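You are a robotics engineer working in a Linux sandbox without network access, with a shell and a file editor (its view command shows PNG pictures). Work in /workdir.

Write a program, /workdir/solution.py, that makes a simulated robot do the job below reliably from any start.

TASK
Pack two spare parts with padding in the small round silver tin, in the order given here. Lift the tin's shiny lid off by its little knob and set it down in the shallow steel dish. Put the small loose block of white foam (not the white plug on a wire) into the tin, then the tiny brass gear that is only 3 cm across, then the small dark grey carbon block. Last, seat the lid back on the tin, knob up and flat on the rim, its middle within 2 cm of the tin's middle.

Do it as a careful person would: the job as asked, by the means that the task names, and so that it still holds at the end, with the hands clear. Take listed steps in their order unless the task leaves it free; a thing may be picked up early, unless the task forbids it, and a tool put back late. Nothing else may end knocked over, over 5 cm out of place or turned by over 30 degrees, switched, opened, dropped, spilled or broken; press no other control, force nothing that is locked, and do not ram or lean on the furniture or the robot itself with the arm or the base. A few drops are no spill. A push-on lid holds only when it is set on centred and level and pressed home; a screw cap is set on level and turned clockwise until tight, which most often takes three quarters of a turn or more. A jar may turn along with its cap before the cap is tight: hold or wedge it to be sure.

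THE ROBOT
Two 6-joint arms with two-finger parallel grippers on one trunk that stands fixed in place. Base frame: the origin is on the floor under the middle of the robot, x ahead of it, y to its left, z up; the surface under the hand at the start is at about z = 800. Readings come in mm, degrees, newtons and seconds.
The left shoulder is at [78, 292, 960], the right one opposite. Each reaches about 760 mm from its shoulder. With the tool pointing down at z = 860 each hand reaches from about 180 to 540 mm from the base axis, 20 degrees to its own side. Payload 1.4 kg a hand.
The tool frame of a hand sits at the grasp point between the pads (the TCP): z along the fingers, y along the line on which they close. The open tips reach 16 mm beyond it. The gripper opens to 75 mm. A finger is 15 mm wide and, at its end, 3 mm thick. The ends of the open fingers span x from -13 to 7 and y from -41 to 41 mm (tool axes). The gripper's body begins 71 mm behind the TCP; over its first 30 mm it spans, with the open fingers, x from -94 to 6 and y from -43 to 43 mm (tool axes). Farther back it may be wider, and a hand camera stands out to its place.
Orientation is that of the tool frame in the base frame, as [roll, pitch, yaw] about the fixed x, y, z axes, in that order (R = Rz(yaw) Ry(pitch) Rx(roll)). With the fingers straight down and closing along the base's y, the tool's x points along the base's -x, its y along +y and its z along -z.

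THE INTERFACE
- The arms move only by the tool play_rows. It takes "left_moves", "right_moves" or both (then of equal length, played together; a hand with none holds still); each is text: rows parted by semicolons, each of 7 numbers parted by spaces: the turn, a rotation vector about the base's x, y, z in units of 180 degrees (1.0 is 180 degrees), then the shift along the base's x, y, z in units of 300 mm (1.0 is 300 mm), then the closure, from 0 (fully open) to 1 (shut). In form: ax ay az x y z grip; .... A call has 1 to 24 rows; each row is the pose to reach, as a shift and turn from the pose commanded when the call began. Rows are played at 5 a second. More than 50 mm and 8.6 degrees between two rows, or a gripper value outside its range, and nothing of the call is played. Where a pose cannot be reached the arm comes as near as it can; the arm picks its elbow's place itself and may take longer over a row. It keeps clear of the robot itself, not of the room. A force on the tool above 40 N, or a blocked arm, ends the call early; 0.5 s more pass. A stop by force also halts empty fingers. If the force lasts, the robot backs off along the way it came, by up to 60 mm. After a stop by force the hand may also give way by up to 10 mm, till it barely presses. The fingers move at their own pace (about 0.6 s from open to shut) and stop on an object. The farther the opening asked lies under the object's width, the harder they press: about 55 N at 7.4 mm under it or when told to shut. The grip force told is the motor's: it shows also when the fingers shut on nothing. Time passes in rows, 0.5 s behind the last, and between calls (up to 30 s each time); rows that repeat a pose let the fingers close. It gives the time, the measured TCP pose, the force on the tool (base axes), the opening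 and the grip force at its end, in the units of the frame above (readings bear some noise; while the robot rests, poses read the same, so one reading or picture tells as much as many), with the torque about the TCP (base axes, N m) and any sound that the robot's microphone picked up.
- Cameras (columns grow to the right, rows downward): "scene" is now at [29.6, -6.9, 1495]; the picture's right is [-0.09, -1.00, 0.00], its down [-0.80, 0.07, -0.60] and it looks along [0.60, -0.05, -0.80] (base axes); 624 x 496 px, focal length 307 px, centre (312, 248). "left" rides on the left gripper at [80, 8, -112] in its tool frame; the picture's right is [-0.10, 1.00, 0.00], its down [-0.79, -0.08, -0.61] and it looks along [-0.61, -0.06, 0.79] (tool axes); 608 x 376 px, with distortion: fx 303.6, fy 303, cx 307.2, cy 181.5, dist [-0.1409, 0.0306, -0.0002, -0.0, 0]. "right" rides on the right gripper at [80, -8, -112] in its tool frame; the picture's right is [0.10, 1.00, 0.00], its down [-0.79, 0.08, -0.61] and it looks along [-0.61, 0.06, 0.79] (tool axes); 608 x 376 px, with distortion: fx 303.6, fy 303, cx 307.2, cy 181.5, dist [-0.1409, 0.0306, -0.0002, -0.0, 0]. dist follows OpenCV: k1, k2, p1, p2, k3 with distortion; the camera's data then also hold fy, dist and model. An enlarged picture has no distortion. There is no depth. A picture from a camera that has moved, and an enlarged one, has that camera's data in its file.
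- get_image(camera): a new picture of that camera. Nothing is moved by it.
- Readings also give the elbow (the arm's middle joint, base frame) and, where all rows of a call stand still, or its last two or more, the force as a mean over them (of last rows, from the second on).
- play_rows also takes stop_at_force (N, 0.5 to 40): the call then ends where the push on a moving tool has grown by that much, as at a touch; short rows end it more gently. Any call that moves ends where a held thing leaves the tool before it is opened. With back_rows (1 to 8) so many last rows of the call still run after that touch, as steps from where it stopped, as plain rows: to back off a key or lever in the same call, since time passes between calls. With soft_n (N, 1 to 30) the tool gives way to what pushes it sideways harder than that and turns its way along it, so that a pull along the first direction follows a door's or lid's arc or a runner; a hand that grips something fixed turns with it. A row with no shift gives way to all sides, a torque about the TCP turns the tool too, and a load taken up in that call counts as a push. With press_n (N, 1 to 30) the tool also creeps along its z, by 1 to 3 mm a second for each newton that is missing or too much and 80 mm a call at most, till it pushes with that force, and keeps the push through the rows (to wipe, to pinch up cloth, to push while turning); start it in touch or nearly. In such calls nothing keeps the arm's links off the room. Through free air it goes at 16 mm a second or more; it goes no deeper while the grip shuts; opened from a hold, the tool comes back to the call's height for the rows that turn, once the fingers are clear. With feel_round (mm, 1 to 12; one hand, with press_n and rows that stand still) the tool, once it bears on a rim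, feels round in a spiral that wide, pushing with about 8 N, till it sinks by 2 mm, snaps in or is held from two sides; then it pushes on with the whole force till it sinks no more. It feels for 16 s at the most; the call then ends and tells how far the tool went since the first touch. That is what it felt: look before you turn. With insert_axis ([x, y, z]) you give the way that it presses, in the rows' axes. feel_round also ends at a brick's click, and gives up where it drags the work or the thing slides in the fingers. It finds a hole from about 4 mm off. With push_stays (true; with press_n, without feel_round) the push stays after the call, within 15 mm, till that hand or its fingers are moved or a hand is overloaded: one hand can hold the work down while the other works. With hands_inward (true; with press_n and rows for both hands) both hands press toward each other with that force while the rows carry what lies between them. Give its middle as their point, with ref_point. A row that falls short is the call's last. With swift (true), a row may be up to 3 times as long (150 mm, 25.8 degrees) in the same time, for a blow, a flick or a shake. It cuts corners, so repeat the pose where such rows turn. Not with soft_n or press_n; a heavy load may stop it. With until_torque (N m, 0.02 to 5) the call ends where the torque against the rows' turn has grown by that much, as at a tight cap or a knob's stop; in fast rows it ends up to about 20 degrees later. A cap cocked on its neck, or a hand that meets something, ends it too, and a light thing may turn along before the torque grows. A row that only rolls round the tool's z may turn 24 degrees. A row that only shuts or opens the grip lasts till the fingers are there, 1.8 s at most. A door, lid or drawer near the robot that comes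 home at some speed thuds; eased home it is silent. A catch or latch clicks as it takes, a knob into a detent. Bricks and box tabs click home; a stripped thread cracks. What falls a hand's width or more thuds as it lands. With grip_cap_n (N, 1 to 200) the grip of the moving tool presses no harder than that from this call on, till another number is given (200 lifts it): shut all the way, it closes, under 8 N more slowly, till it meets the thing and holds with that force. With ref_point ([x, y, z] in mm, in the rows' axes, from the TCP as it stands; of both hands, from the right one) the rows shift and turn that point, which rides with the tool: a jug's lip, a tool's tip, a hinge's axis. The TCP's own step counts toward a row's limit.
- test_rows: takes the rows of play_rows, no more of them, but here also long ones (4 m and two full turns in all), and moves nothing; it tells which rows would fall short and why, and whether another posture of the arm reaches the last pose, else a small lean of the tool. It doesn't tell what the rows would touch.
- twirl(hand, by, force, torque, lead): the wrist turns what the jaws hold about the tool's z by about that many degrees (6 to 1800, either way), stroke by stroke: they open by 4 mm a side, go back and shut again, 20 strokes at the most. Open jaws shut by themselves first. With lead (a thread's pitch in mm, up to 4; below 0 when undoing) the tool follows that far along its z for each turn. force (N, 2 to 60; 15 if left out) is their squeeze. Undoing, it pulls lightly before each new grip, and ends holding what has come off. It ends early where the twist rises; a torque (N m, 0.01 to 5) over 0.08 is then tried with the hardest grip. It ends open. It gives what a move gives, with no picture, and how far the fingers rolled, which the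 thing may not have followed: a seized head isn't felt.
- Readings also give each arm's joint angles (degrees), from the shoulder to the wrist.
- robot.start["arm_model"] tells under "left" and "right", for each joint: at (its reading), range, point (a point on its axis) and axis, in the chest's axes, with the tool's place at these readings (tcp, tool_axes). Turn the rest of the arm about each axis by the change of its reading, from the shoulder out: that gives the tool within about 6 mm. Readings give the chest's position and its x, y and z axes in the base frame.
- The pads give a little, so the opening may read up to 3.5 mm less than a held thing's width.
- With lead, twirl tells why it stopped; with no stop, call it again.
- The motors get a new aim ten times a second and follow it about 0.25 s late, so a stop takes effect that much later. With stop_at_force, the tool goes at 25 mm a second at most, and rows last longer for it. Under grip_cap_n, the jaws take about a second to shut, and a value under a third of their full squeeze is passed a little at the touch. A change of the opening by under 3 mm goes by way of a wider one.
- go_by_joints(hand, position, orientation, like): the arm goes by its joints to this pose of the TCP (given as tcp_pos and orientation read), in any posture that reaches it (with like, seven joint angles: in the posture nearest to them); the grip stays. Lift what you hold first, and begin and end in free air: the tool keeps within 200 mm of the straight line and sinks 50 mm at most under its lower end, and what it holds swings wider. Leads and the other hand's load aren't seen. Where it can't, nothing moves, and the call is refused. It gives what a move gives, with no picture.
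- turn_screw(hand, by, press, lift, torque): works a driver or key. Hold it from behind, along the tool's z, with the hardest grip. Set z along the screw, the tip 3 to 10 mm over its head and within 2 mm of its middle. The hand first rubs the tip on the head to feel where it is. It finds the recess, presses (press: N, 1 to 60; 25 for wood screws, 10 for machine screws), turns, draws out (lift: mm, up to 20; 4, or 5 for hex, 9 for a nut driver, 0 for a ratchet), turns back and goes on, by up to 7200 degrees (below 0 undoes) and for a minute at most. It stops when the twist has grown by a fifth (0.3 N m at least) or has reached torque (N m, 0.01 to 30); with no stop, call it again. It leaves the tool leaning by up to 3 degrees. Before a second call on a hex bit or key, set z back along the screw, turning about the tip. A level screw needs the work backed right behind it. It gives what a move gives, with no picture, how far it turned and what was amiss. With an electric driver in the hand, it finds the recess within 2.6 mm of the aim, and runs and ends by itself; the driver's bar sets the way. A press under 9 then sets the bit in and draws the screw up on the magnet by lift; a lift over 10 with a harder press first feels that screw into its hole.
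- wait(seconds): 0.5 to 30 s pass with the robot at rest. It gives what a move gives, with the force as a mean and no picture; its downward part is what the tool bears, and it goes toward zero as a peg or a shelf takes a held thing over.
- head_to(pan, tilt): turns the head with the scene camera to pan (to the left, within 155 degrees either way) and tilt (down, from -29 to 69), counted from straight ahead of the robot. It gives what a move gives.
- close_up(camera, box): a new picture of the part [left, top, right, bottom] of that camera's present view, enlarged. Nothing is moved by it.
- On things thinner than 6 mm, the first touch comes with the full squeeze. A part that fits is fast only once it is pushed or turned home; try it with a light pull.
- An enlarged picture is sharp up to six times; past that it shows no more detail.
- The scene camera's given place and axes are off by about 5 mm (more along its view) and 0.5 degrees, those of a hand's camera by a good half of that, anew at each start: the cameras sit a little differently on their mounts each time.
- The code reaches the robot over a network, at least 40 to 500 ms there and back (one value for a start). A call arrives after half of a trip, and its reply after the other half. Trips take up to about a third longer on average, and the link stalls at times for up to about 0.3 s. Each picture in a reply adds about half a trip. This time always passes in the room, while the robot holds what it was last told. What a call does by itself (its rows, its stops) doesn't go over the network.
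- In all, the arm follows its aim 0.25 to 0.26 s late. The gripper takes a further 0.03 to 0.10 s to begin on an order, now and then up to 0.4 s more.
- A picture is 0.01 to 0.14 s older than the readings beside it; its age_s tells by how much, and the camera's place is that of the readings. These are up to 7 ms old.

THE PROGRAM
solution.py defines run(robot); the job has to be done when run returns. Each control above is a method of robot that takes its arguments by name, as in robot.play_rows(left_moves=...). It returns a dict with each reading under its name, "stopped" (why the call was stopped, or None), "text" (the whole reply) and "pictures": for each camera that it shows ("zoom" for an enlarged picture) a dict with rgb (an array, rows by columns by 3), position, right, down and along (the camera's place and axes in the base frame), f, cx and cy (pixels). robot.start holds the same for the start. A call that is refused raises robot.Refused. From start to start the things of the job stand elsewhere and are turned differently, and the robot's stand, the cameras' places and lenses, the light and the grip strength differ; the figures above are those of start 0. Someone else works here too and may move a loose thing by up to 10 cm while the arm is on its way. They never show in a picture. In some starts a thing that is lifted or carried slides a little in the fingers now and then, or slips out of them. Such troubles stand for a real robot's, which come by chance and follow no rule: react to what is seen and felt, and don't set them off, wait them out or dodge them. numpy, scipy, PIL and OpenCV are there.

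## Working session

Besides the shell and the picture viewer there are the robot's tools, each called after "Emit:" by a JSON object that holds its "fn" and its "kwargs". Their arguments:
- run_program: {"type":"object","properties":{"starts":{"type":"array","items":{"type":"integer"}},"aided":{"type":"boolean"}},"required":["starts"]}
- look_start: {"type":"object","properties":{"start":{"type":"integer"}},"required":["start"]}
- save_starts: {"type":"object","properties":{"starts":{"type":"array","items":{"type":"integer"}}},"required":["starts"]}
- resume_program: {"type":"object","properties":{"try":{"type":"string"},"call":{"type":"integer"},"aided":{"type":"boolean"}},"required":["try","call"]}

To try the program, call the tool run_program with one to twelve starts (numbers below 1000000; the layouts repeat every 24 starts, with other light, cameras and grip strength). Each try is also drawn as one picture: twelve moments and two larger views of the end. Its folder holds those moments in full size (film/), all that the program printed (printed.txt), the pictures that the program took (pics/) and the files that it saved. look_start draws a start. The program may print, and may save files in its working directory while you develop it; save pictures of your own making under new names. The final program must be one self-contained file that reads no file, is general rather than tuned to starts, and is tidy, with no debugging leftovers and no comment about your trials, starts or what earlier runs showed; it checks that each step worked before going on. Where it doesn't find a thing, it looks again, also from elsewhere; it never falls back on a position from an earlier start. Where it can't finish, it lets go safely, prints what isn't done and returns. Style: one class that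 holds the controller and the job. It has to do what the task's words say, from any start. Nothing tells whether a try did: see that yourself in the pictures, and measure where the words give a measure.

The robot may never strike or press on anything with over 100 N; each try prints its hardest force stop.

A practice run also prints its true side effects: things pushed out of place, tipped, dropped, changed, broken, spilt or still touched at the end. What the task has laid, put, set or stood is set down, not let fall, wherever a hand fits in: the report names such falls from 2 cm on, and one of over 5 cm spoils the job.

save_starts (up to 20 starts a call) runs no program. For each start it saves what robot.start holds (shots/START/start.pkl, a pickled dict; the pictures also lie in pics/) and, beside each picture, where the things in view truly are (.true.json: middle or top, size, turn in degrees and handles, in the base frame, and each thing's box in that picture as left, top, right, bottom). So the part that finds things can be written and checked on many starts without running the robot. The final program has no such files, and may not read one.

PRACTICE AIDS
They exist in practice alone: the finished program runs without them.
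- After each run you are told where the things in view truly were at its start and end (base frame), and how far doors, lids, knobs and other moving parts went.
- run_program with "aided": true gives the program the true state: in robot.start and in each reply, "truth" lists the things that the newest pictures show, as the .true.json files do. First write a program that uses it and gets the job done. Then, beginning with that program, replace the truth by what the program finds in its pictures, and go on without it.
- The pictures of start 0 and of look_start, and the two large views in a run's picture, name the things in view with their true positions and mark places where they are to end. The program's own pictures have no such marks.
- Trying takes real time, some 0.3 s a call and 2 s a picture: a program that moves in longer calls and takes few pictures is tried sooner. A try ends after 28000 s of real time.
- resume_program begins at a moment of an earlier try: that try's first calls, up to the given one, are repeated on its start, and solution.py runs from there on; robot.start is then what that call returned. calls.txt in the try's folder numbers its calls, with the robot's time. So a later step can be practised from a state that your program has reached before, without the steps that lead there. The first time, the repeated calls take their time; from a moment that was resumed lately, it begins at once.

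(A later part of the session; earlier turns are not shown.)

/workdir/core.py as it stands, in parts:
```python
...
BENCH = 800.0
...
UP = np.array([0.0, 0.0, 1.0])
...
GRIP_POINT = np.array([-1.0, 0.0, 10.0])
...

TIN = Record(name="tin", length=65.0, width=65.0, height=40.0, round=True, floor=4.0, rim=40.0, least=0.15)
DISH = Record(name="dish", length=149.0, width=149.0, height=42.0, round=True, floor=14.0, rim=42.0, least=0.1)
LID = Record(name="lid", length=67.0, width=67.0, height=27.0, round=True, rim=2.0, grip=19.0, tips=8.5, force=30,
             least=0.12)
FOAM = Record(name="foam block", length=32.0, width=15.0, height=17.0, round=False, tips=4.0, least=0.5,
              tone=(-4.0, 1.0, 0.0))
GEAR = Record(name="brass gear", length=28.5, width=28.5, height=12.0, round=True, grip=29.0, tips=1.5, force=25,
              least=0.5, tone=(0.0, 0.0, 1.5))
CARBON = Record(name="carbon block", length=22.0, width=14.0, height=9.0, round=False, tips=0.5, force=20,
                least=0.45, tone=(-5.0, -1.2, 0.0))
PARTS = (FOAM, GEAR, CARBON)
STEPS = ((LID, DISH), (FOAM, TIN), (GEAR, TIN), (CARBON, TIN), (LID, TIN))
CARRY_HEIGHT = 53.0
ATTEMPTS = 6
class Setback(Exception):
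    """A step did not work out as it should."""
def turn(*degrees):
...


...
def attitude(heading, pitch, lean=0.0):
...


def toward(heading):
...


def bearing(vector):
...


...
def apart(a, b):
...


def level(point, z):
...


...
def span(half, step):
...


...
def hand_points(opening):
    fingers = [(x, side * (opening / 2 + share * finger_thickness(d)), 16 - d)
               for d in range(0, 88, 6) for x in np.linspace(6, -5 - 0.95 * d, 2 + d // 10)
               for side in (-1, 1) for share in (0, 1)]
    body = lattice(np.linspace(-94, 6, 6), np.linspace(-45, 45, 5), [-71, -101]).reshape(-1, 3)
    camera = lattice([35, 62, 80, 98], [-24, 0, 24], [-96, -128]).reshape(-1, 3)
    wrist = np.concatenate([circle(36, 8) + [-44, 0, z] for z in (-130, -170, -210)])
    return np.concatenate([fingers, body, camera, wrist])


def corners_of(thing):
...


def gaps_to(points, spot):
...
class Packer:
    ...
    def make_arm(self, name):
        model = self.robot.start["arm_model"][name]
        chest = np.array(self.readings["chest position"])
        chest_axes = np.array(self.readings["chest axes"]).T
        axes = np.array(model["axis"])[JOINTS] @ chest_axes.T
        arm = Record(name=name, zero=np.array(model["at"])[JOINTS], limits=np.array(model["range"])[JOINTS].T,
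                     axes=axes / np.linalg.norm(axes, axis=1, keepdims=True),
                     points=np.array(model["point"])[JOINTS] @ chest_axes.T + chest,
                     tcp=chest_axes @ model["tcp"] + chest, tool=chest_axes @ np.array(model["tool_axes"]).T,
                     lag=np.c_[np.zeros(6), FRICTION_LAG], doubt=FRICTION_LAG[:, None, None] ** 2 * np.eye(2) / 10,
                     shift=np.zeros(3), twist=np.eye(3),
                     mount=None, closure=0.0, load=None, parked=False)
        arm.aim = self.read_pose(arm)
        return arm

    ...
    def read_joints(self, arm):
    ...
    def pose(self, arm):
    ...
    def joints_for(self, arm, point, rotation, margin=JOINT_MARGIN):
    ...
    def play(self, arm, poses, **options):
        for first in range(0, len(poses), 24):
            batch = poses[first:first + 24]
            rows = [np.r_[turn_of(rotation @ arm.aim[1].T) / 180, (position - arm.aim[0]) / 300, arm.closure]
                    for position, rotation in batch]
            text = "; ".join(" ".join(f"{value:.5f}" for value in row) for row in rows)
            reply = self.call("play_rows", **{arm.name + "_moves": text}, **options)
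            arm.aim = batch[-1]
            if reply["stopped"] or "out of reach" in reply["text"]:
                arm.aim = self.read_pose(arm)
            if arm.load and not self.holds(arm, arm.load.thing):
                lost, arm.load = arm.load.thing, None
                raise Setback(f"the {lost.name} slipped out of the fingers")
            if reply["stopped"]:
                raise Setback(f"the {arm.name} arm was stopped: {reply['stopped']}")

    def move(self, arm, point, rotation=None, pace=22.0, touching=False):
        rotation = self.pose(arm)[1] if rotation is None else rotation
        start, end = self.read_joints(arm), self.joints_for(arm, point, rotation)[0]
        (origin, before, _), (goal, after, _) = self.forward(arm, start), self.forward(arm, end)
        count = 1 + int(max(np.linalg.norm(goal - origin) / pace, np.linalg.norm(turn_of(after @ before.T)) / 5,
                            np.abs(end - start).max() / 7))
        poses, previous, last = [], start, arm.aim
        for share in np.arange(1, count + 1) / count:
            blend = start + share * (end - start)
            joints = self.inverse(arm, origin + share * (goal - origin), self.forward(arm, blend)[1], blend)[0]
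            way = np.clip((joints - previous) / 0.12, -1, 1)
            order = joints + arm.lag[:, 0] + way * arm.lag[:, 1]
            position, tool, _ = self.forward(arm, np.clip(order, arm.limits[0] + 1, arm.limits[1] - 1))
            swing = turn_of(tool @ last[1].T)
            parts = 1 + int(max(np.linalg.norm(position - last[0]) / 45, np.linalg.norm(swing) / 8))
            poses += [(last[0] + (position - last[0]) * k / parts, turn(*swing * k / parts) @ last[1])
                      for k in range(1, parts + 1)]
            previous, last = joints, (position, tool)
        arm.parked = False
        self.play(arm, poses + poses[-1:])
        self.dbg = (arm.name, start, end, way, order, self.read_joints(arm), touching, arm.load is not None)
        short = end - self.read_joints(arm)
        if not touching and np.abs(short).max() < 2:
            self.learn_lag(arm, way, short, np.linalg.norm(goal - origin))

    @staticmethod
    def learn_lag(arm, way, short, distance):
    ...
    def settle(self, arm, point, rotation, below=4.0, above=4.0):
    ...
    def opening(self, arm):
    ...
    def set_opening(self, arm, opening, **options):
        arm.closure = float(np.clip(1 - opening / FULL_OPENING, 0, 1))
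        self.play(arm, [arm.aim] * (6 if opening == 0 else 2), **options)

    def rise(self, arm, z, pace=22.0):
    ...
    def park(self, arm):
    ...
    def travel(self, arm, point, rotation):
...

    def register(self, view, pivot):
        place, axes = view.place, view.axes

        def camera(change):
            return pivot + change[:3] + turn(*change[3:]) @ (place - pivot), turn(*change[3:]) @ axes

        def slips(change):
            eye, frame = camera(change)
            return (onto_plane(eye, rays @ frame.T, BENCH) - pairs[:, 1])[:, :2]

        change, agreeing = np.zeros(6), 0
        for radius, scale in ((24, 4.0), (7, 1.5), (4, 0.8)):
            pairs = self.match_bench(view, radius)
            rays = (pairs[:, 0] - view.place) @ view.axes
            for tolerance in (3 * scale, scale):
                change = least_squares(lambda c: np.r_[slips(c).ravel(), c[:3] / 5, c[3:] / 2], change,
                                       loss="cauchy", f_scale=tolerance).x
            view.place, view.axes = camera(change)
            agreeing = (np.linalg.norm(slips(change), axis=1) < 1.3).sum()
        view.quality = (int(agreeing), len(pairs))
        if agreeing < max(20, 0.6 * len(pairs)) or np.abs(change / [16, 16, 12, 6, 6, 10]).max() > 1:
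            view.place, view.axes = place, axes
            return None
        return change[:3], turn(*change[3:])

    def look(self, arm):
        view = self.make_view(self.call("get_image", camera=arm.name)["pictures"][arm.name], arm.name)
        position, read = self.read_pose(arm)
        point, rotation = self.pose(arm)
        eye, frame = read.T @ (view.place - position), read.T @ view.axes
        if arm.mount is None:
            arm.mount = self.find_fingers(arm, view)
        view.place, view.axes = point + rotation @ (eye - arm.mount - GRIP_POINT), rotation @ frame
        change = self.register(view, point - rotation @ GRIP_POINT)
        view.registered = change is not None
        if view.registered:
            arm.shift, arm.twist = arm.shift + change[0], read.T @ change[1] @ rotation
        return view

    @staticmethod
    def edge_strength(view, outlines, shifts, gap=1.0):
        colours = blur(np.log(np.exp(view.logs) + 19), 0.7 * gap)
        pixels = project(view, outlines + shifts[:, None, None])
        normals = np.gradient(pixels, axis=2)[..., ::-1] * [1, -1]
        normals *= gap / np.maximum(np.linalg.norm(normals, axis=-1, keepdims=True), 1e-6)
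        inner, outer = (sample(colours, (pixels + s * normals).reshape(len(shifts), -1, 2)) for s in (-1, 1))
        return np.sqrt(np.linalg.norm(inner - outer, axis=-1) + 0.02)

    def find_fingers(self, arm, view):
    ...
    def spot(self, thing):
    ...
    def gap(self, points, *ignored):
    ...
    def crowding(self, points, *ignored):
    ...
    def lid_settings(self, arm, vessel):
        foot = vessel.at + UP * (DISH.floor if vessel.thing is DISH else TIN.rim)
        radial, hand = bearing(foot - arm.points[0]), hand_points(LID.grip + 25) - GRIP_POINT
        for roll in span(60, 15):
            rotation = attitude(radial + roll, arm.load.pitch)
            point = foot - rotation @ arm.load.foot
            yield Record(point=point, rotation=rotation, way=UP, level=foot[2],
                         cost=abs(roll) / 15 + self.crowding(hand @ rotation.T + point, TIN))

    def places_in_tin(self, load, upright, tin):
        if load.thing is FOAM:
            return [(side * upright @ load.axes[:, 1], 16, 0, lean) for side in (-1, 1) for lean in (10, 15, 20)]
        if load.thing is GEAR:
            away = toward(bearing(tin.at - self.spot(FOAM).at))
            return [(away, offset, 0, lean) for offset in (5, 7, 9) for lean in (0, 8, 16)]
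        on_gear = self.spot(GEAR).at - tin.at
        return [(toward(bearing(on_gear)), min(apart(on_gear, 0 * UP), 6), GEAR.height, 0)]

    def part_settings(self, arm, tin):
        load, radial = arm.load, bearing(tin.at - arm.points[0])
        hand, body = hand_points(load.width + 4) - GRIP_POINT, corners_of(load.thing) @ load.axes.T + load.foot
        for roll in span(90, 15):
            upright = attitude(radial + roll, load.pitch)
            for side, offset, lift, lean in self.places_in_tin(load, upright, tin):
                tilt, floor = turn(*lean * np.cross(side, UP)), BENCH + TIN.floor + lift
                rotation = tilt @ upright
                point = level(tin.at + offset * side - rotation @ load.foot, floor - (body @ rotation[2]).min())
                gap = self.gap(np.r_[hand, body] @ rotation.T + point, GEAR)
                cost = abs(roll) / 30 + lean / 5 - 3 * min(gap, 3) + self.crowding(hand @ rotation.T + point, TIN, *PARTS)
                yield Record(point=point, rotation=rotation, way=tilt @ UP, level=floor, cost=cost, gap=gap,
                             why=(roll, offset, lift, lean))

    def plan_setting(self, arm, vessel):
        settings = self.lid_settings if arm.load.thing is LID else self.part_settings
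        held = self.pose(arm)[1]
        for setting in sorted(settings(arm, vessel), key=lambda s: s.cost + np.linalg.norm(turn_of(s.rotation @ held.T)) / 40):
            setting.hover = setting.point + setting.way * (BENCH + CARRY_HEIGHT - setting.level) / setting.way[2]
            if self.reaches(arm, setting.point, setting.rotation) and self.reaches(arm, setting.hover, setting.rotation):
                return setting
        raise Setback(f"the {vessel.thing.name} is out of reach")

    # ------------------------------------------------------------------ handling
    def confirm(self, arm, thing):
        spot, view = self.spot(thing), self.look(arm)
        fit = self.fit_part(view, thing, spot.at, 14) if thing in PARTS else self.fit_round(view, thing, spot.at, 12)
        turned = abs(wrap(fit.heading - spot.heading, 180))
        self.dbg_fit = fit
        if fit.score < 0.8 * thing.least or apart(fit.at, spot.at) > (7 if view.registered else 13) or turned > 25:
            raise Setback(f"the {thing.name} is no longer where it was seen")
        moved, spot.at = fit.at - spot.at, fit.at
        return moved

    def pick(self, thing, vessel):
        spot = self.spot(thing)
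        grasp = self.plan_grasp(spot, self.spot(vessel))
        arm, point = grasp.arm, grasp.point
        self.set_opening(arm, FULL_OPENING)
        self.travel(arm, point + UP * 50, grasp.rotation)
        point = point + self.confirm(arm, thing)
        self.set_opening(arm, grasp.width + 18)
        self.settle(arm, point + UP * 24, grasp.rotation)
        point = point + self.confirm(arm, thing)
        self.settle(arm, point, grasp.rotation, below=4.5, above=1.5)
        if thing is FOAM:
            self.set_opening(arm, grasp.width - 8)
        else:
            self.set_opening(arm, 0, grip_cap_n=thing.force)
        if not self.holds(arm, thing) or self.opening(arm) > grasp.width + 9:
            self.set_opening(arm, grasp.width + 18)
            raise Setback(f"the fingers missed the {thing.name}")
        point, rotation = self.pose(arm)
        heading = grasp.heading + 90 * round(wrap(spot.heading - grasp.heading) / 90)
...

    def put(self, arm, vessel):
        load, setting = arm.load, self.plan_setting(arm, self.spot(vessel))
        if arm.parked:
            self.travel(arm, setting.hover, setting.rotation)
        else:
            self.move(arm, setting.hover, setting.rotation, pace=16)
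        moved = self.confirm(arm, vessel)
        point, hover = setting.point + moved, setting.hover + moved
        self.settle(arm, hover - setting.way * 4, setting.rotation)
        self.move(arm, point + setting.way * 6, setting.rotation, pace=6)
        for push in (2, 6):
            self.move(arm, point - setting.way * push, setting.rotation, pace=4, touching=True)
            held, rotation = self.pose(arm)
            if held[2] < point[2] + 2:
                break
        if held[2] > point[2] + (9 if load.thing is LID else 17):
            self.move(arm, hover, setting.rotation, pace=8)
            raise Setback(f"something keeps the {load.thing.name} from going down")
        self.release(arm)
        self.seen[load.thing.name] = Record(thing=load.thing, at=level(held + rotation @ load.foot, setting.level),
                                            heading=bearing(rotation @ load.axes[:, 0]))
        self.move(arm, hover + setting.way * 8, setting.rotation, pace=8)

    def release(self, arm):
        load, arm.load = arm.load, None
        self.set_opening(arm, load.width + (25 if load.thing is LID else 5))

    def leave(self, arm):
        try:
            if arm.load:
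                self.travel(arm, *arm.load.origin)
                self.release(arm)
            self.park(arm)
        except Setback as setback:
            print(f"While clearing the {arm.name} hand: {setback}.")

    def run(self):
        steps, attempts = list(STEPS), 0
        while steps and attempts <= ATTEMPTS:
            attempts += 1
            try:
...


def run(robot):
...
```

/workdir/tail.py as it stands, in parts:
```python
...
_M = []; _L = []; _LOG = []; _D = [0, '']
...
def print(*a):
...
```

```bash
cd /workdir && cat tail.py mk.sh lg.sh summ.py off.py t6.py
```

```text
import pickle as _pk, functools as _ft, traceback as _tb
np.set_printoptions(suppress=True, linewidth=250, precision=1)
_M = []; _L = []; _LOG = []; _D = [0, '']
def _s(v):
    if isinstance(v, Record):
        if hasattr(v, 'limits') or hasattr(v, 'height'): return v.name
        if hasattr(v, 'thing') and hasattr(v, 'at'): return v.thing.name[:4] + _s(v.at)
        if hasattr(v, 'logs'): return 'view%s' % (getattr(v, 'quality', ''),)
        return '{' + ' '.join(f'{k}={_s(x)}' for k, x in vars(v).items() if k not in ('surround', 'rotation', 'axes')) + '}'
    if isinstance(v, np.ndarray):
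        return 'R' if v.shape == (3, 3) else str(v.round(2 if np.abs(v).max() < 3 else 1).tolist()) if v.size < 8 else 'arr'
    if isinstance(v, (float, np.floating)): return f'{v:.2f}'
    if isinstance(v, (tuple, list)): return '(' + ','.join(_s(x) for x in v[:4]) + ')'
    return str(v)[:40]
def _wrap(name):
    f = getattr(Packer, name)
    def g(self, *a, **k):
        i = len(_L); _L.append(None); _D[0] += 1; r = 'EXC'
        try:
            r = f(self, *a, **k); return r
        finally:
            _D[0] -= 1; x = ''
            if name in ('move', 'set_opening'):
                arm = a[0]; x = f' op={self.opening(arm)} ff={self.readings[arm.name+"_finger_force"]} F={self.readings[arm.name+"_wrist_force"]}'
                if name == 'move' and r != 'EXC': _M.append(self.dbg)
                if name == 'move': x = ' err=' + _s(self.pose(arm)[0] - a[1]) + x
            if name == 'confirm' and hasattr(self, 'dbg_fit'): x = ' fit=' + _s(self.dbg_fit.at) + _s(self.dbg_fit.heading) + ' score=' + _s(self.dbg_fit.score)
            if name == 'read_view' and r != 'EXC':
                x = ' '.join(f"{n[:4]}{_s(v.at)}{_s(getattr(v, 'score', ''))}" for n, v in r.items()) + f' marks={getattr(self, "dbg_marks", "")}'; r_ = r
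            if name == 'look': x = f' mount={_s(a[0].mount)} shift={_s(a[0].shift)} twist={_s(turn_of(a[0].twist))}'
            _L[i] = f'{len(_LOG):3d} {self.readings["time"]:5.0f} ' + ' ' * _D[0] + f'{name}({",".join(_s(v) for v in a if _s(v) != "R")})' + ('' if r is None or name == 'read_view' else ' -> ' + _s(r)) + x
    setattr(Packer, name, g)
for _n in _TRACE:
    if hasattr(Packer, _n): _wrap(_n)
_call = Packer.call
def _c(self, control, **k):
    r = _call(self, control, **k)
    if r.get('pictures'):
        _LOG.append((control, k, dict(self.readings), _pk.loads(_pk.dumps((self.seen, self.arms, self.last_seen, self.lookalikes, self.handled, self.packed, self.tin_picture)))))
    else:
        _LOG.append((control, k, {**self.readings, 'pictures': {}}, None))
    extra = [l for l in r['text'].split('\n') if not l.startswith(('time', 'left_', 'right_', 'chest', 'head', 'left joints', 'right joints'))]
    if control == 'play_rows' and (extra or r['stopped']): _L.append(f'      !! {r["stopped"]} {extra}')
    if r.get('truth'):
        t_ = ('      T ' + ' '.join(f"{t['name'].split()[-1][:3]}{[round(v) for v in t['centre']]}t{t.get('tilt', '')}z{t.get('foot_top_z', [0, t.get('top_z')])[1]}" for t in r['truth'] if t['name'] in ('dross tin', 'plug', 'foam piece', 'brass pinion', 'carbon brush')))
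        if t_ != _D[1]: _L.append(t_); _D[1] = t_
    return r
Packer.call = _c
_print = print
def print(*a):
    _L.append('      PRINT ' + ' '.join(map(str, a))); _print(*a)
def run(robot):
    p = Packer(robot)
    try:
        p.run()
    except Exception:
        _L.append(_tb.format_exc()); _print(_tb.format_exc()[-300:])
    open('log.txt', 'w').write('\n'.join(str(l) for l in _L) + '\n')
    _pk.dump(_M, open('moves.pkl', 'wb')); _pk.dump((robot.start, _LOG), open('log.pkl', 'wb'))
#!/bin/bash
cd /workdir
(cat core.py; echo "_TRACE='take_stock read_view look confirm move set_opening plan_grasp plan_setting pick put'.split()"; cat tail.py) > solution.py
python3 -c "import ast;ast.parse(open('/workdir/solution.py').read())"
#!/bin/bash
# lg.sh run start from to
awk -v a=$3 -v b=$4 '{ if ($1 ~ /^[0-9]+$/ && $3 !~ /^(pick|put|take_stock)/) n=$1; if (n>=a && n<=b) print }' /workdir/runs/$1_start$2/log.txt | sed -E 's/mount=[^]]*\]//; s/, /,/g; s/t0z[0-9.]*//g; s/\.0\b//g; s/ +/ /g' | cut -c1-${5:-190}
import sys,re,glob,pickle,numpy as np
for d in sorted(glob.glob(f'runs/{sys.argv[1]}_start*'),key=lambda s:int(s.split('start')[1])):
    try: L=open(d+'/log.txt').read().split('\n')
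    except Exception: print(d,'no log'); continue
    T=[l for l in L if l.startswith('      T')]
    print(d.split('/')[1], T[-1][8:] if T else '')
    for l in L:
        if ('PRINT' in l and 'lid is on' not in l) or '!!' in l or 'Error' in l: print('   ',l.strip()[:200])
import pickle,sys,numpy as np,cv2
from core import *
import core
from mont import mont
np.set_printoptions(suppress=True,linewidth=200,precision=2)
class Fake:
    Refused=RuntimeError
    def __init__(s,st): s.start=st
def load(d):
    st,L=pickle.load(open(d+'/log.pkl','rb')); return Packer(Fake(st)),st,L
def surveys(P,L):
    for i,(c,k,r,_) in enumerate(L):
        if c=='get_image' and k['camera']=='scene':
            it=iter(L[i:]); 
            P.robot.head_to=lambda **k:{}
            P.robot.get_image=P.robot.close_up=lambda **k:next(it)[2]
            for a in P.arms.values(): a.parked=True
            yield i,P.survey(),r
def rgb(v): return np.clip(np.exp(v.logs)-6,0,255).astype(np.uint8)[...,::-1].copy()
def crop(v,p,h,scale):
    u=project(v,np.array(p,float)); M=np.array([[scale,0,h*scale-u[0]*scale],[0,scale,h*scale-u[1]*scale]])
    return cv2.warpAffine(rgb(v),M,(int(2*h*scale),)*2,flags=cv2.INTER_CUBIC)
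def restore(P,state):
    P.seen,P.arms,P.last_seen,P.lookalikes,P.handled,P.packed,P.tin_picture=pickle.loads(pickle.dumps(state))
    N={t.name:t for t in (TIN,DISH,LID,FOAM,GEAR,CARBON)}
    for s in list(P.seen.values())+list(P.last_seen.values())+[a.load for a in P.arms.values() if a.load]: s.thing=N[s.thing.name]
    P.handled=[N[t.name] for t in P.handled]; P.packed=[N[t.name] for t in P.packed]
def replay(P,L,upto=10**9):
    """yields (index, kind, view, reply) for every scene survey and hand look"""
    for i,(c,k,r,state) in enumerate(L[:upto]):
        if c!='get_image': continue
        restore(P,state); P.readings.update(r)
        if k['camera']=='scene':
            it=iter(L[i:]); P.robot.head_to=lambda **k:{}
            P.robot.get_image=P.robot.close_up=lambda **k:next(it)[2]
            for a in P.arms.values(): a.parked=True
            yield i,'scene',P.survey(),r
        else:
            P.robot.get_image=lambda camera:r
            yield i,k['camera'],P.look(P.arms[k['camera']]),r
from off import *
import time
N={'dross tin':TIN,'plug':LID,'steel parts dish':DISH,'foam piece':FOAM,'brass pinion':GEAR,'carbon brush':CARBON}
import json,glob
def truth(k):
    T={}
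    for kk in (k,k+24):
        for f in glob.glob(f'shots/{kk}/pics/*.true.json'):
            d=json.load(open(f)); d=d if isinstance(d,list) else d.get('things',d)
            for t in d: T.setdefault(t['name'],t)
    return T
for k in range(24):
    st=pickle.load(open(f'shots/{k}/start.pkl','rb')); P=Packer(Fake(st)); T=truth(k)
    P.scene=P.make_view(st['pictures']['scene'],'scene'); P.scene.bench[:]=1
    for n,th in N.items():
        if n not in T: continue
        at=level(T[n]['centre'],840 if th is LID else 800); h=120 if th is FOAM else T[n].get('yaw',0)
        if th is CARBON: at=at-7*toward(h)
        P.seen[th.name]=Record(thing=th,at=at,heading=0 if th.round else h%180)
    P.map_clutter(); o=f'{k:2d} {P.seen["tin"].at[:2]}'; t0=time.time()
    for th,ve in STEPS:
        if th.name not in P.seen: o+=' | unseen'; P.seen[th.name]=Record(thing=th,at=P.seen['tin'].at+[0,0,4],heading=0); continue
        try:
            spot=P.seen[th.name]; g=P.plan_grasp(spot,P.seen[ve.name]); a=g.arm
            o+=f' | {a.name[0]} r{wrap(g.heading-bearing(spot.at-a.points[0])):.0f} p{g.pitch} w{g.width:.0f} c{g.cost:.0f}'
            h=g.heading+90*round(wrap(spot.heading-g.heading)/90)
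            a.load=Record(thing=th,width=g.width,pitch=g.pitch,foot=(spot.at-g.point)@g.rotation,axes=g.rotation.T@turn(0,0,h)); del P.seen[th.name]
            P.pose=lambda arm:(g.point,g.rotation)
            s=P.plan_setting(a,P.seen[ve.name])
            if th is not LID: o+=f' ({s.why[0]:.0f},{s.why[1]:.0f},{s.why[3]} g{s.gap:.1f})'
            P.seen[th.name]=Record(thing=th,at=level(s.point+s.rotation@a.load.foot,s.level),heading=bearing(s.rotation@a.load.axes[:,0])); a.load=None
        except Setback as e: o+=' FAIL '+str(e); break
    print(o)
```

```bash
cd /workdir && for d in runs/009_* runs/010_*; do echo "== $d"; grep -E "confirm\(|look\(" $d/log.txt | sed -E 's/mount=[^]]*\]//; s/, /,/g; s/ +/ /g' | awk '/confirm/{c=$0; getline l; match(l,/view\([0-9]+,[0-9]+\)/); q=substr(l,RSTART+4,RLENGTH-4); match(c,/confirm\([a-z]+,[a-z]+/); n=substr(c,RSTART+8,RLENGTH-8); match(c,/score=[-0-9.]+/); s=substr(c,RSTART+6,RLENGTH-6); e=(c ~ /EXC/)?"X":""; printf "%s %s%s%s | ", n, s, q, e}'; echo; done
```

```text
== runs/009_start0

== runs/010_start1
right,lid 0.27(497,555) | right,lid 0.24(499,550) | right,dish 0.10(357,400)X | 
== runs/010_start11
right,lid 0.25(536,608) | right,lid 0.24(507,569) | right,dish 0.22(187,225) | left,foam 0.84(149,190) | left,foam 0.79(153,199) | left,foam 0.53(81,96)X | left,foam 0.62(53,63)X | 
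== runs/010_start13
left,lid 0.24(291,373) | left,lid 0.24(334,390) | left,dish 0.21(196,238) | left,foam 0.80(152,208) | left,foam 0.86(163,206) | right,foam 0.29(110,131)X | 
== runs/010_start16
right,lid 0.22(646,700) | right,lid 0.20(422,489) | right,dish 0.29(182,208) | left,foam 0.83(195,237) | left,foam 0.89(172,209) | 
== runs/010_start18
right,lid 0.09(13,48)X | right,lid 0.09(11,33)X | right,lid 0.13(10,40) | right,lid 0.06(13,40)X | right,lid 0.13(23,46) | right,lid 0.06(11,36)X | right,lid 0.12(10,27) | right,lid 0.06(13,49)X | right,lid 0.09(12,30)X | 
== runs/010_start5
left,lid 0.28(347,411) | left,lid 0.23(362,421) | left,dish 0.44(191,220) | left,foam 0.89(210,269) | left,foam 0.89(197,252) | left,tin 0.55(321,366) | left,brass 0.84(303,341) | left,brass 0.83(142,166) | left,tin 0.42(362,410) | 
== runs/010_start8
right,lid 0.27(517,588) | right,lid 0.25(437,485) | right,dish 0.26(372,430) | left,foam 0.83(164,214) | left,foam 0.87(155,192) | right,foam 0.28(78,113)X | left,foam 0.39(90,97)X | left,foam 0.78(399,503) | left,foam 0.72(242,336) | left,tin 0.51(455,491) | left,brass 0.85(425,488) | left,brass 0.83(314,340) | left,tin 0.37(200,233) | left,brass 0.01(388,452)X | left,carbon 0.62(328,412) | left,carbon 0.69(170,218) | left,tin 0.36(234,268) | left,lid 0.21(167,198) | left,lid 0.20(170,203) | left,tin 0.29(275,345) | 
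== runs/010_start9
right,lid 0.22(616,688) | right,lid 0.22(500,549) | right,dish 0.26(340,377) | left,foam 0.76(216,258) | left,foam 0.82(177,224) | left,tin 0.45(300,367) | right,brass 0.76(325,346) | right,brass 0.67(138,161) | right,tin 0.42(372,394) | right,brass 0.02(442,478)X | left,carbon 0.61(379,410) | left,carbon 0.66(318,355) | left,tin 0.35(107,138) | right,lid 0.20(308,338) | right,lid 0.19(256,277) | right,tin 0.17(381,420)X | right,tin 0.25(382,413) | 
```

```bash
cd /workdir && grep -nE "read_view|PRINT|confirm|  T " runs/010_start9/log.txt | sed -E 's/mount=[^]]*\]//; s/, /,/g; s/t0z[0-9.]*//g; s/\.0\b//g; s/ +/ /g' | cut -c1-230 | awk 'NR>18' | grep -vE "^[0-9]+: T" | head -30; echo; grep -E "  T " runs/010_start9/log.txt | sed -E 's/, /,/g; s/t0z[0-9.]*//g; s/ +/ /g' | tail -32 | awk 'NR%3==1' | cut -c1-200
```

```text
56: 42 68 confirm(left,foam block) -> [1,-2,0] fit=[376.5,-131,800]126.00 score=0.76
63: 48 75 confirm(left,foam block) -> [-0.5,0,0] fit=[376,-131,800]120.00 score=0.82
75: 54 85 confirm(left,tin) -> [0.3,0.4,0] fit=[411,8.9,800]0.00 score=0.45
90: 68 102 read_view(view)dish[549.4,-22.3,800]0.37 tin[410.7,8.5,800]0.64 lid[550.8,-20,814]0.27 foam[399.9,-3.8,804] bras[411.5,75.5,800]0.82 carb[468,230,800]0.62 marks=[366,0]
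96: 72 114 confirm(right,brass gear) -> [0,1,0] fit=[411.5,76.5,800]0.00 score=0.76
100: 75 118 confirm(right,brass gear) -> [-0.5,0.5,0] fit=[411,77,800]0.00 score=0.67
111: 80 128 confirm(right,tin) -> [0,0,0] fit=[410.7,8.5,800]0.00 score=0.42
133: 95 151 read_view(view)dish[549.4,-22.3,800]0.37 carb[468,230,800]0.61 marks=[366,0]
139: 98 158 read_view(view(1072,1208))carb[467.5,230,800]0.60 marks=[366,0]
145:101 166 read_view(view(718,822))dish[549.1,-21.1,800]0.28 marks=[366,0]
156:106 177 read_view(view(881,936)) marks=[366,0]
162:109 184 read_view(view(793,864))tin[302.9,98.3,800] lid[302.9,98.3,840]0.14 marks=[366,0]
170:113 194 confirm(right,brass gear) -> EXC fit=[428.3,25.8,800]0.00 score=0.02
173: PRINT Setback: the brass gear is no longer where it was seen.
178:122 203 read_view(view)dish[549.4,-22.2,800]0.33 tin[449.5,-57.1,800]0.60 lid[551,-19.9,814]0.27 foam[443.2,-64.9,804] bras[461.4,-50.5,804] carb[467.5,230,800]0.61 marks=[376,656]
184:126 215 confirm(left,carbon block) -> [0.5,0,0] fit=[468,230,800]48.00 score=0.61
188:129 219 confirm(left,carbon block) -> [-0.5,0,0] fit=[467.5,230,800]54.00 score=0.66
199:134 233 confirm(left,tin) -> [-0.2,0.7,0] fit=[449.3,-56.4,800]0.00 score=0.35
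215:148 249 read_view(view)dish[549.4,-22.2,800]0.33 tin[449.5,-57,800]0.60 lid[551,-19.9,814]0.27 foam[443.2,-64.9,804] bras[461.4,-50.5,804] carb[455.3,-54.4,816] marks=[536,383,279]
221:152 258 confirm(right,lid) -> [-0.9,0.9,0] fit=[550.1,-19,814]0.00 score=0.20
227:157 265 confirm(right,lid) -> [0,-0.7,0] fit=[550.1,-19.7,814]0.00 score=0.19
241:166 278 confirm(right,tin) -> EXC fit=[461,-58.6,800]0.00 score=0.17
243: PRINT Setback: the tin is no longer where it was seen.
251:175 287 read_view(view)dish[549.4,-22.3,800]0.33 tin[449.5,-57.1,800]0.60 foam[443.2,-64.9,804] bras[461.4,-50.5,804] carb[455.3,-54.4,816] marks=[534,393,287]
258:178 294 confirm(right,tin) -> [0.2,-1.9,0] fit=[449.7,-59,800]0.00 score=0.25
282:197 314 read_view(view)dish[549.4,-22.3,800]0.31 tin[449.7,-59,800]0.60 lid[454.7,-57.8,840]0.25 marks=[534,393,287]
283: PRINT The foam,the gear and the carbon block are in the tin,and the lid is on.

 T plu[548,-28,827] pie[259,-360,1043]tz1053.0 tin[277,-357,1047]t10z1075.0 pin[284,-357,1036]t10z1045.0 bru[471,228,804]
 T plu[548,-28,827] pie[304,-175,984]tz994.0 tin[318,-163,988]t9z1015.0 pin[324,-160,977]t9z986.0 bru[471,228,804]
 T plu[548,-28,827] tin[437,-70,981]t8z1007.0 pin[443,-66,969]t8z978.0 bru[471,228,804]
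 T plu[548,-28,827] pie[437,-73,813]tz822.0 tin[449,-66,820] pin[461,-60,810] bru[471,227,805]
 T plu[548,-28,827] pie[437,-73,813]tz822.0 tin[449,-66,820] pin[461,-60,810] bru[457,-73,854]
 T plu[548,-28,827] pie[436,-74,813]tz822.0 tin[449,-66,820] pin[463,-60,810] bru[459,-71,820]
 T plu[446,-71,860]t1z874.0 pie[435,-74,813]tz822.0 tin[449,-66,820] pin[463,-60,810] bru[458,-71,820]
 T plu[276,-353,1036]t10z1058.0 pie[435,-74,813]tz822.0 tin[449,-66,820] pin[463,-60,810] bru[458,-71,820]
 T plu[446,-69,855]t1z870.0 pie[435,-74,813]tz822.0 tin[449,-66,820] pin[463,-59,810] bru[458,-71,820]
 T plu[451,-66,861]t2z876.0 pie[435,-74,813]tz822.0 tin[449,-66,820] pin[463,-59,810] bru[458,-71,820]
 T plu[452,-67,855]t2z870.0 pie[435,-74,813]tz822.0 tin[449,-66,820] pin[463,-59,810] bru[459,-71,820]
```

```bash
cd /workdir && cat > t7.py <<'EOF'
from core import *
tin=Record(thing=TIN,at=np.array([0,0,800.]),heading=0)
hand=hand_points(33)-GRIP_POINT
for tips in (2,4,6):
  for pitch in (15,22,32):
    R=attitude(0,pitch); p=UP*(tips-(hand@R[2]).min()); foot=(-p)@R; axes=R.T
    body=corners_of(GEAR)@axes.T+foot
    o=f'tips {tips} pitch {pitch}: '
    for air in (0,4,8,12):
        res=[]
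        for sd in (0,90,180):
            best=-9
            for lean in (0,8,16):
                side=toward(sd); Rr=turn(*lean*np.cross(side,UP))@R
                pt=level(7*side-Rr@foot,804+air-(body@Rr[2]).min())
                g=gaps_to(hand@Rr.T+pt,tin).min()
                if g>best: best,bl=g,lean
            res.append(f'{best:.1f}@{bl}')
        o+=f' air{air} '+' '.join(res)+' |'
    print(o)
EOF
python3 t7.py; grep -h "look(" runs/010_*/log.txt | grep -oE "look\([a-z]+\)|mount=\[[^]]*\]" | paste - - | sort | uniq -c
```

```text
tips 2 pitch 15:  air0 0.8@8 0.4@8 1.2@8 | air4 3.1@16 0.4@8 1.3@8 | air8 3.8@16 2.4@8 3.6@8 | air12 5.5@16 3.2@16 4.7@8 |
tips 2 pitch 22:  air0 0.5@8 0.1@8 0.8@8 | air4 2.6@8 1.4@8 2.4@16 | air8 4.1@8 2.1@16 3.9@16 | air12 4.8@16 3.0@16 5.5@16 |
tips 2 pitch 32:  air0 0.8@0 -0.5@16 1.3@16 | air4 1.0@0 0.8@16 3.0@16 | air8 3.9@0 0.8@16 3.5@16 | air12 3.9@0 1.8@8 4.7@16 |
tips 4 pitch 15:  air0 1.2@16 0.6@8 1.0@8 | air4 2.9@16 1.5@8 2.8@8 | air8 5.0@16 2.8@16 4.4@8 | air12 6.0@16 3.4@8 4.9@8 |
tips 4 pitch 22:  air0 0.6@8 0.8@8 1.0@8 | air4 3.8@8 1.6@8 3.6@16 | air8 4.6@8 2.7@8 4.0@16 | air12 5.5@8 4.4@16 6.5@16 |
tips 4 pitch 32:  air0 0.8@0 -0.2@16 2.1@16 | air4 2.7@0 0.3@16 3.3@16 | air8 3.9@0 1.3@8 4.9@16 | air12 5.1@8 2.0@8 5.4@16 |
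tips 6 pitch 15:  air0 2.6@16 0.8@8 1.0@8 | air4 3.2@16 2.9@8 3.9@8 | air8 5.0@16 2.9@8 5.0@8 | air12 6.9@16 4.2@16 5.6@8 |
tips 6 pitch 22:  air0 2.5@8 1.6@8 2.3@16 | air4 3.9@8 2.2@8 3.2@16 | air8 4.9@8 3.0@8 4.9@16 | air12 6.7@8 4.5@16 6.9@16 |
tips 6 pitch 32:  air0 1.0@0 -0.1@16 3.6@16 | air4 3.9@0 0.5@8 3.9@16 | air8 3.9@0 2.3@8 5.3@16 | air12 5.6@0 3.7@16 6.5@16 |
      8 look(left)	mount=[-1.5, 3.2, 1.4]
     21 look(left)	mount=[-5.6, 0.3, 2.8]
     14 look(left)	mount=[0.33, 1.74, -1.13]
     24 look(left)	mount=[1.38, 2.4, -0.27]
     16 look(left)	mount=[2.76, 1.38, -2.57]
     14 look(left)	mount=[4.4, 2.4, -3.5]
     15 look(right)	mount=[-0.0, -3.1, -5.8]
     12 look(right)	mount=[-0.5, -0.1, 0.63]
     13 look(right)	mount=[-1.89, -0.67, 0.87]
     10 look(right)	mount=[-2.5, -0.2, 5.7]
      9 look(right)	mount=[0.11, -2.42, -1.51]
      3 look(right)	mount=[0.8, -0.8, -4.6]
     11 look(right)	mount=[2.65, 1.45, -1.36]
     11 look(right)	mount=[5.1, 0.9, -1.0]
```

```bash
cd /workdir && cp core.py core_v1.py && python3 - <<'EOF'
s=open('core.py').read()
def rep(a,b,n=1):
    global s
    assert s.count(a)==n,(s.count(a),a)
    s=s.replace(a,b)
rep('rim=40.0, least=0.15)','rim=40.0, least=0.19)')
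rep('rim=42.0, least=0.1)','rim=42.0, least=0.15)')
rep('             least=0.12)','             least=0.14)')
rep('grip=29.0, tips=1.5','grip=29.0, tips=4.0')
rep('CARRY_HEIGHT = 53.0','CARRY_HEIGHT = 68.0')
rep('for d in range(0, 88, 6) for x','for d in np.r_[0:42:2, 42:88:6] for x')
rep('mount=None, closure=0.0','mount=None, calibrated=False, closure=0.0')
rep('''            if reply["stopped"]:
                raise Setback(f"the {arm.name} arm was stopped: {reply['stopped']}")
''','''            if reply["stopped"] and "left the tool" in reply["stopped"]:
                return False
            if reply["stopped"]:
                raise Setback(f"the {arm.name} arm was stopped: {reply['stopped']}")
        return True
''')
rep('''    def move(self, arm, point, rotation=None, pace=22.0, touching=False):
        rotation = self.pose(arm)[1] if rotation is None else rotation
        start, end = self.read_joints(arm), self.joints_for(arm, point, rotation)[0]
        (origin, before, _)''','''    def path(self, arm, start, end, pace):
        (origin, before, _)''')
rep('''        arm.parked = False
        self.play(arm, poses + poses[-1:])
        self.dbg = (arm.name, start, end, way, order, self.read_joints(arm), touching, arm.load is not None)
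        short = end - self.read_joints(arm)
        if not touching and np.abs(short).max() < 2:
            self.learn_lag(arm, way, short, np.linalg.norm(goal - origin))
''','''        return poses + poses[-1:], way

    def move(self, arm, point, rotation, pace=22.0, touching=False):
        arm.parked, end = False, self.joints_for(arm, point, rotation)[0]
        for _ in range(3):
            distance = np.linalg.norm(point - self.pose(arm)[0])
            poses, way = self.path(arm, self.read_joints(arm), end, pace)
            if self.play(arm, poses):
                short = end - self.read_joints(arm)
                if not touching and np.abs(short).max() < 2:
                    self.learn_lag(arm, way, short, distance)
                return
        raise Setback(f"the {arm.name} arm keeps being stopped")
''')
rep('''        self.play(arm, [arm.aim] * (6 if opening == 0 else 2), **options)
''','''        for _ in range(2):
            if self.play(arm, [arm.aim] * (6 if opening == 0 else 2), **options):
                return
''')
rep('def register(self, view, pivot):','def register(self, view, pivot, reach):')
rep('((24, 4.0), (7, 1.5), (4, 0.8))','((reach, 4.0), (7, 1.5), (4, 0.8))')
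rep('point - rotation @ GRIP_POINT)\n        view.registered','point - rotation @ GRIP_POINT, 24 if arm.calibrated else 36)\n        view.registered')
rep('''read.T @ change[1] @ rotation
        return view
''','''read.T @ change[1] @ rotation
            arm.calibrated = True
        return view

    def calibrate(self, arm, near):
        shoulder = arm.points[0]
        radial, distance = bearing(near - shoulder), np.clip(apart(near, shoulder) - 110, 230, 330)
        for heading in (radial, radial + 12, radial - 12):
            if not arm.calibrated:
                self.travel(arm, level(shoulder + distance * toward(heading), BENCH + 135), attitude(heading, 8))
                self.look(arm)
''')
# settings
a=s.index('    def places_in_tin'); b=s.index('    def plan_setting')
s=s[:a]+'''    def places_in_tin(self, load, upright, tin):
        if load.thing is FOAM:
            return [(side * upright @ load.axes[:, 1], 16, lean, 0) for side in (-1, 1) for lean in (10, 15, 20)]
        if load.thing is GEAR:
            away = toward(bearing(tin.at - self.spot(FOAM).at))
            return [(away, offset, lean, air) for offset in (6, 8) for lean in (0, 7, 14) for air in (3, 6, 9, 12)]
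        on_gear = self.spot(GEAR).at - tin.at
        return [(toward(bearing(on_gear)), min(apart(on_gear, 0 * UP), 6), 0, 0)]

    def part_settings(self, arm, tin):
        load, radial = arm.load, bearing(tin.at - arm.points[0])
        hand, body = hand_points(load.width + 4) - GRIP_POINT, corners_of(load.thing) @ load.axes.T + load.foot
        floor = BENCH + TIN.floor + (GEAR.height if load.thing is CARBON else 0)
        for roll in span(90, 15):
            upright = attitude(radial + roll, load.pitch)
            for side, offset, lean, air in self.places_in_tin(load, upright, tin):
                tilt = turn(*lean * np.cross(side, UP))
                rotation = tilt @ upright
                point = level(tin.at + offset * side - rotation @ load.foot, floor + air - (body @ rotation[2]).min())
                hand_gap, part_gap = (self.gap(points @ rotation.T + point, GEAR) for points in (hand, body))
                cost = (abs(roll) / 30 + lean / 5 + air / 2 - 5 * min(hand_gap, 4) - 2 * min(part_gap, 2)
                        + self.crowding(hand @ rotation.T + point, TIN, *PARTS))
                yield Record(point=point, rotation=rotation, way=tilt @ UP, level=floor, air=air, cost=cost, gap=hand_gap,
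                             why=(roll, offset, air, lean))

'''+s[b:]
rep('way=UP, level=foot[2],','way=UP, level=foot[2], air=0,')
rep('''(BENCH + CARRY_HEIGHT - setting.level) / setting.way[2]
''','''(BENCH + CARRY_HEIGHT - setting.level - setting.air) / setting.way[2]
''')
rep('''        raise Setback(f"the {vessel.thing.name} is out of reach")
''','''        self.put_back(arm)
        raise Setback(f"the {vessel.thing.name} is out of reach with this grip")
''')
rep('fit.score < 0.8 * thing.least','fit.score < thing.least')
rep('''        self.travel(arm, point + UP * 50, grasp.rotation)
''','''        self.calibrate(arm, spot.at)
        self.travel(arm, point + UP * 25 - 30 * grasp.rotation[:, 2], grasp.rotation)
''')
a=s.index('    def put(self'); b=s.index('    def run(self')
s=s[:a]+'''    def put(self, arm, vessel):
        load, setting = arm.load, self.plan_setting(arm, self.spot(vessel))
        rotation, way = setting.rotation, setting.way
        if arm.parked:
            self.travel(arm, setting.hover, rotation)
        else:
            self.move(arm, setting.hover, rotation, pace=16)
        moved = self.confirm(arm, vessel)
        point, hover = setting.point + moved, setting.hover + moved
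        self.settle(arm, hover - way * 18, rotation)
        self.move(arm, point + way * 6, rotation, pace=6)
        for push in (0,) if setting.air else (2, 6):
            self.move(arm, point - way * push, rotation, pace=4, touching=True)
            if self.pose(arm)[0][2] < point[2] + 2:
                break
        held, turned = self.pose(arm)
        if held[2] > point[2] + (9 if load.thing is LID else 17 - setting.air):
            self.move(arm, hover, rotation, pace=8)
            raise Setback(f"something keeps the {load.thing.name} from going down")
        self.release(arm, way)
        self.seen[load.thing.name] = Record(thing=load.thing, at=level(held + turned @ load.foot, setting.level),
                                            heading=bearing(turned @ load.axes[:, 0]))
        self.move(arm, hover, rotation, pace=8)

    def release(self, arm, way):
        load, arm.load = arm.load, None
        wide, shut = load.width + (25 if load.thing is LID else 4), self.opening(arm) - 4
        for _ in range(3):
            self.set_opening(arm, wide)
            if self.opening(arm) > wide - 1.5:
                return
            self.set_opening(arm, shut)
            point, rotation = self.pose(arm)
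            self.move(arm, point + 5 * way, rotation, pace=5, touching=True)
        self.set_opening(arm, wide)

    def put_back(self, arm):
        point, rotation = arm.load.origin
        self.travel(arm, point + UP * 10, rotation)
        self.move(arm, point - UP, rotation, pace=4, touching=True)
        self.release(arm, UP)

    def leave(self, arm):
        try:
            if arm.load:
                self.put_back(arm)
            self.park(arm)
        except Setback as setback:
            print(f"While clearing the {arm.name} hand: {setback}.")

'''+s[b:]
open('core.py','w').write(s)
t=open('tail.py').read()
t=t.replace("                if name == 'move' and r != 'EXC': _M.append(self.dbg)\n","")
open('tail.py','w').write(t)
EOF
sed -i "s/s.why\[1\]:.0f},{s.why\[3\]}/s.why[1]:.0f},a{s.why[2]},{s.why[3]}/" t6.py; ./mk.sh; time python3 t6.py
```

```text
 0 [410.   0.] | r r0 p22 w19 c0 | l r-6 p22 w15 c0 (0,16,a0,20 g3.4) | l r0 p22 w29 c0 (75,8,a9,14 g4.0) | l r72 p22 w14 c5 (75,6,a0,0 g4.4) | r r0 p22 w19 c0
 1 [410. -50.] | r r0 p22 w19 c0 | l r-3 p27 w15 c2 (0,16,a0,20 g1.7) | l r0 p22 w29 c0 (75,8,a9,14 g4.0) | r r4 p27 w14 c2 (15,6,a0,0 g3.3) | r r0 p22 w19 c0
 2 [410.   0.] | r r0 p22 w19 c0 | l r-6 p22 w15 c0 (0,16,a0,20 g3.4) | l r0 p22 w29 c0 (-75,8,a9,14 g4.0) | l r-47 p22 w14 c3 (-75,6,a0,0 g4.4) | r r0 p22 w19 c0
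 3 [410.   0.] | r r0 p22 w19 c0 | l r-6 p22 w15 c0 (0,16,a0,20 g3.4) | l r0 p22 w29 c0 (75,8,a9,14 g4.0) | l r7 p22 w14 c0 (75,6,a0,0 g4.4) | r r0 p22 w19 c0
 4 [410.   0.] | r r0 p22 w19 c0 | l r-6 p22 w15 c0 (0,16,a0,20 g3.4) | l r0 p22 w29 c0 (75,8,a9,14 g4.0) | l r27 p32 w14 c6 (-75,6,a0,0 g5.1) | r r0 p22 w19 c0
 5 [460.   0.] | l r0 p37 w19 c5 | l r-10 p22 w15 c1 (0,16,a0,20 g3.4) | l r0 p22 w29 c0 (75,8,a9,14 g3.7) | l r-17 p22 w22 c13 (90,6,a0,0 g3.9) | l r0 p32 w19 c3
 6 [410.   0.] | r r0 p22 w19 c0 | l r-6 p22 w15 c0 (0,16,a0,20 g3.4) | l r0 p22 w29 c0 (75,8,a9,14 g4.0) | l r23 p22 w14 c7 (75,6,a0,0 g4.4) | r r0 p22 w19 c0
 7 [410. -50.] | r r0 p22 w19 c0 | l r-3 p27 w15 c2 (0,16,a0,20 g1.7) | l r0 p22 w29 c0 (75,8,a9,14 g4.0) | r r-4 p22 w14 c0 (0,6,a0,0 g4.7) | r r0 p22 w19 c0
 8 [360. -50.] | r r0 p22 w19 c0 | l r2 p22 w15 c0 (0,16,a0,20 g3.4) | l r0 p22 w29 c0 (75,8,a9,14 g4.0) | r r-38 p22 w14 c3 (0,6,a0,0 g5.1) | r r0 p22 w19 c0
 9 [410.   0.] | r r0 p22 w19 c0 | l r-6 p22 w15 c0 (0,16,a0,20 g3.4) | r r15 p22 w29 c1 (0,8,a9,14 g4.7) | l r62 p22 w14 c4 (75,6,a0,0 g4.4) | r r0 p22 w19 c0
10 [410. -50.] | r r0 p22 w19 c0 | l r-3 p27 w15 c2 (0,16,a0,20 g1.7) | l r0 p22 w29 c0 (-75,8,a9,14 g4.0) | l r48 p22 w14 c3 (75,6,a0,0 g5.2) | r r0 p22 w19 c0
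11 [410. -50.] | r r0 p22 w19 c0 | l r-3 p27 w15 c2 (0,16,a0,20 g1.7) | r r-15 p22 w29 c1 (0,8,a9,14 g4.7) | l r35 p22 w14 c2 (75,6,a0,0 g4.4) | r r0 p22 w19 c0
12 [410. -50.] | r r0 p22 w19 c0 | l r-3 p27 w15 c2 (0,16,a0,20 g1.7) | l r0 p22 w29 c0 (75,8,a9,14 g3.7) | l r-45 p22 w14 c3 (-75,6,a0,0 g4.4) | r r0 p22 w19 c0
13 [360.  50.] | l r0 p22 w19 c0 | l r-4 p22 w15 c0 (0,16,a0,20 g3.4) | l r0 p22 w29 c0 (90,8,a9,7 g3.7) | l r-83 p22 w14 c6 (-75,6,a0,0 g4.4) | l r0 p22 w19 c0
14 [410.   0.] | l r0 p27 w19 c2 | l r-6 p22 w15 c0 (0,16,a0,20 g3.4) | l r0 p22 w29 c0 (-75,8,a9,14 g4.0) | l r61 p22 w14 c4 (75,6,a0,0 g5.2) | l r0 p22 w19 c0
15 [410. -50.] | l r0 p27 w19 c2 | l r-3 p27 w15 c2 (0,16,a0,20 g1.7) | l r0 p22 w29 c0 (75,8,a9,14 g4.0) | l r0 p22 w14 c0 (75,6,a0,0 g4.4) | l r0 p27 w19 c2
16 [460. -50.] | r r0 p27 w19 c2 | l r-7 p32 w15 c4 (0,16,a0,20 g0.1) | l r0 p22 w29 c0 (60,8,a12,14 g2.9) | l r17 p22 w14 c1 (60,6,a0,0 g3.5) | r r0 p27 w19 c2
17 [460.   0.] | r r0 p32 w19 c3 | l r-10 p22 w15 c1 (0,16,a0,20 g3.4) | l r0 p22 w29 c0 (75,8,a9,14 g4.0) | r r37 p22 w14 c2 (0,6,a0,0 g4.4) | r r0 p32 w19 c3
18 [460. -50.] | r r0 p32 w19 c3 | l r-7 p32 w15 c4 (0,16,a0,20 g0.1) | l r0 p22 w29 c0 (-60,8,a12,14 g2.9) | l r55 p22 w14 c4 (60,6,a0,0 g3.0) | r r0 p27 w19 c2
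19 [460.   0.] | r r0 p32 w19 c3 | l r-10 p22 w15 c1 (0,16,a0,20 g3.4) | l r0 p22 w29 c0 (75,8,a9,14 g3.7) | l r-25 p22 w14 c2 (-75,6,a0,0 g4.4) | r r0 p32 w19 c3
20 [360. -50.] | r r0 p22 w19 c0 | l r2 p22 w15 c0 (0,16,a0,20 g3.4) | l r0 p22 w29 c0 (75,8,a9,14 g4.0) | r r-34 p22 w14 c2 (0,6,a0,0 g5.1) | r r0 p22 w19 c0
21 [410.   0.] | r r0 p22 w19 c0 | l r-6 p22 w15 c0 (0,16,a0,20 g3.4) | l r0 p22 w29 c0 (75,8,a9,14 g4.0) | l r-32 p22 w14 c2 (-75,6,a0,0 g5.2) | r r0 p22 w19 c0
22 [360. -50.] | r r0 p22 w19 c0 | l r2 p22 w15 c0 (0,16,a0,20 g3.4) | l r0 p22 w29 c0 (90,8,a9,7 g3.7) | l r-44 p22 w14 c3 (-75,6,a0,0 g4.4) | l r0 p22 w19 c0
23 [410.   0.] | r r0 p22 w19 c0 | l r-6 p22 w15 c0 (0,16,a0,20 g3.4) | l r0 p22 w29 c0 (90,8,a9,7 g3.7) | l r20 p22 w14 c1 (75,6,a0,0 g5.2) | r r0 p22 w19 c0
real	2m22.712s
user	2m15.286s
sys	0m2.199s
```

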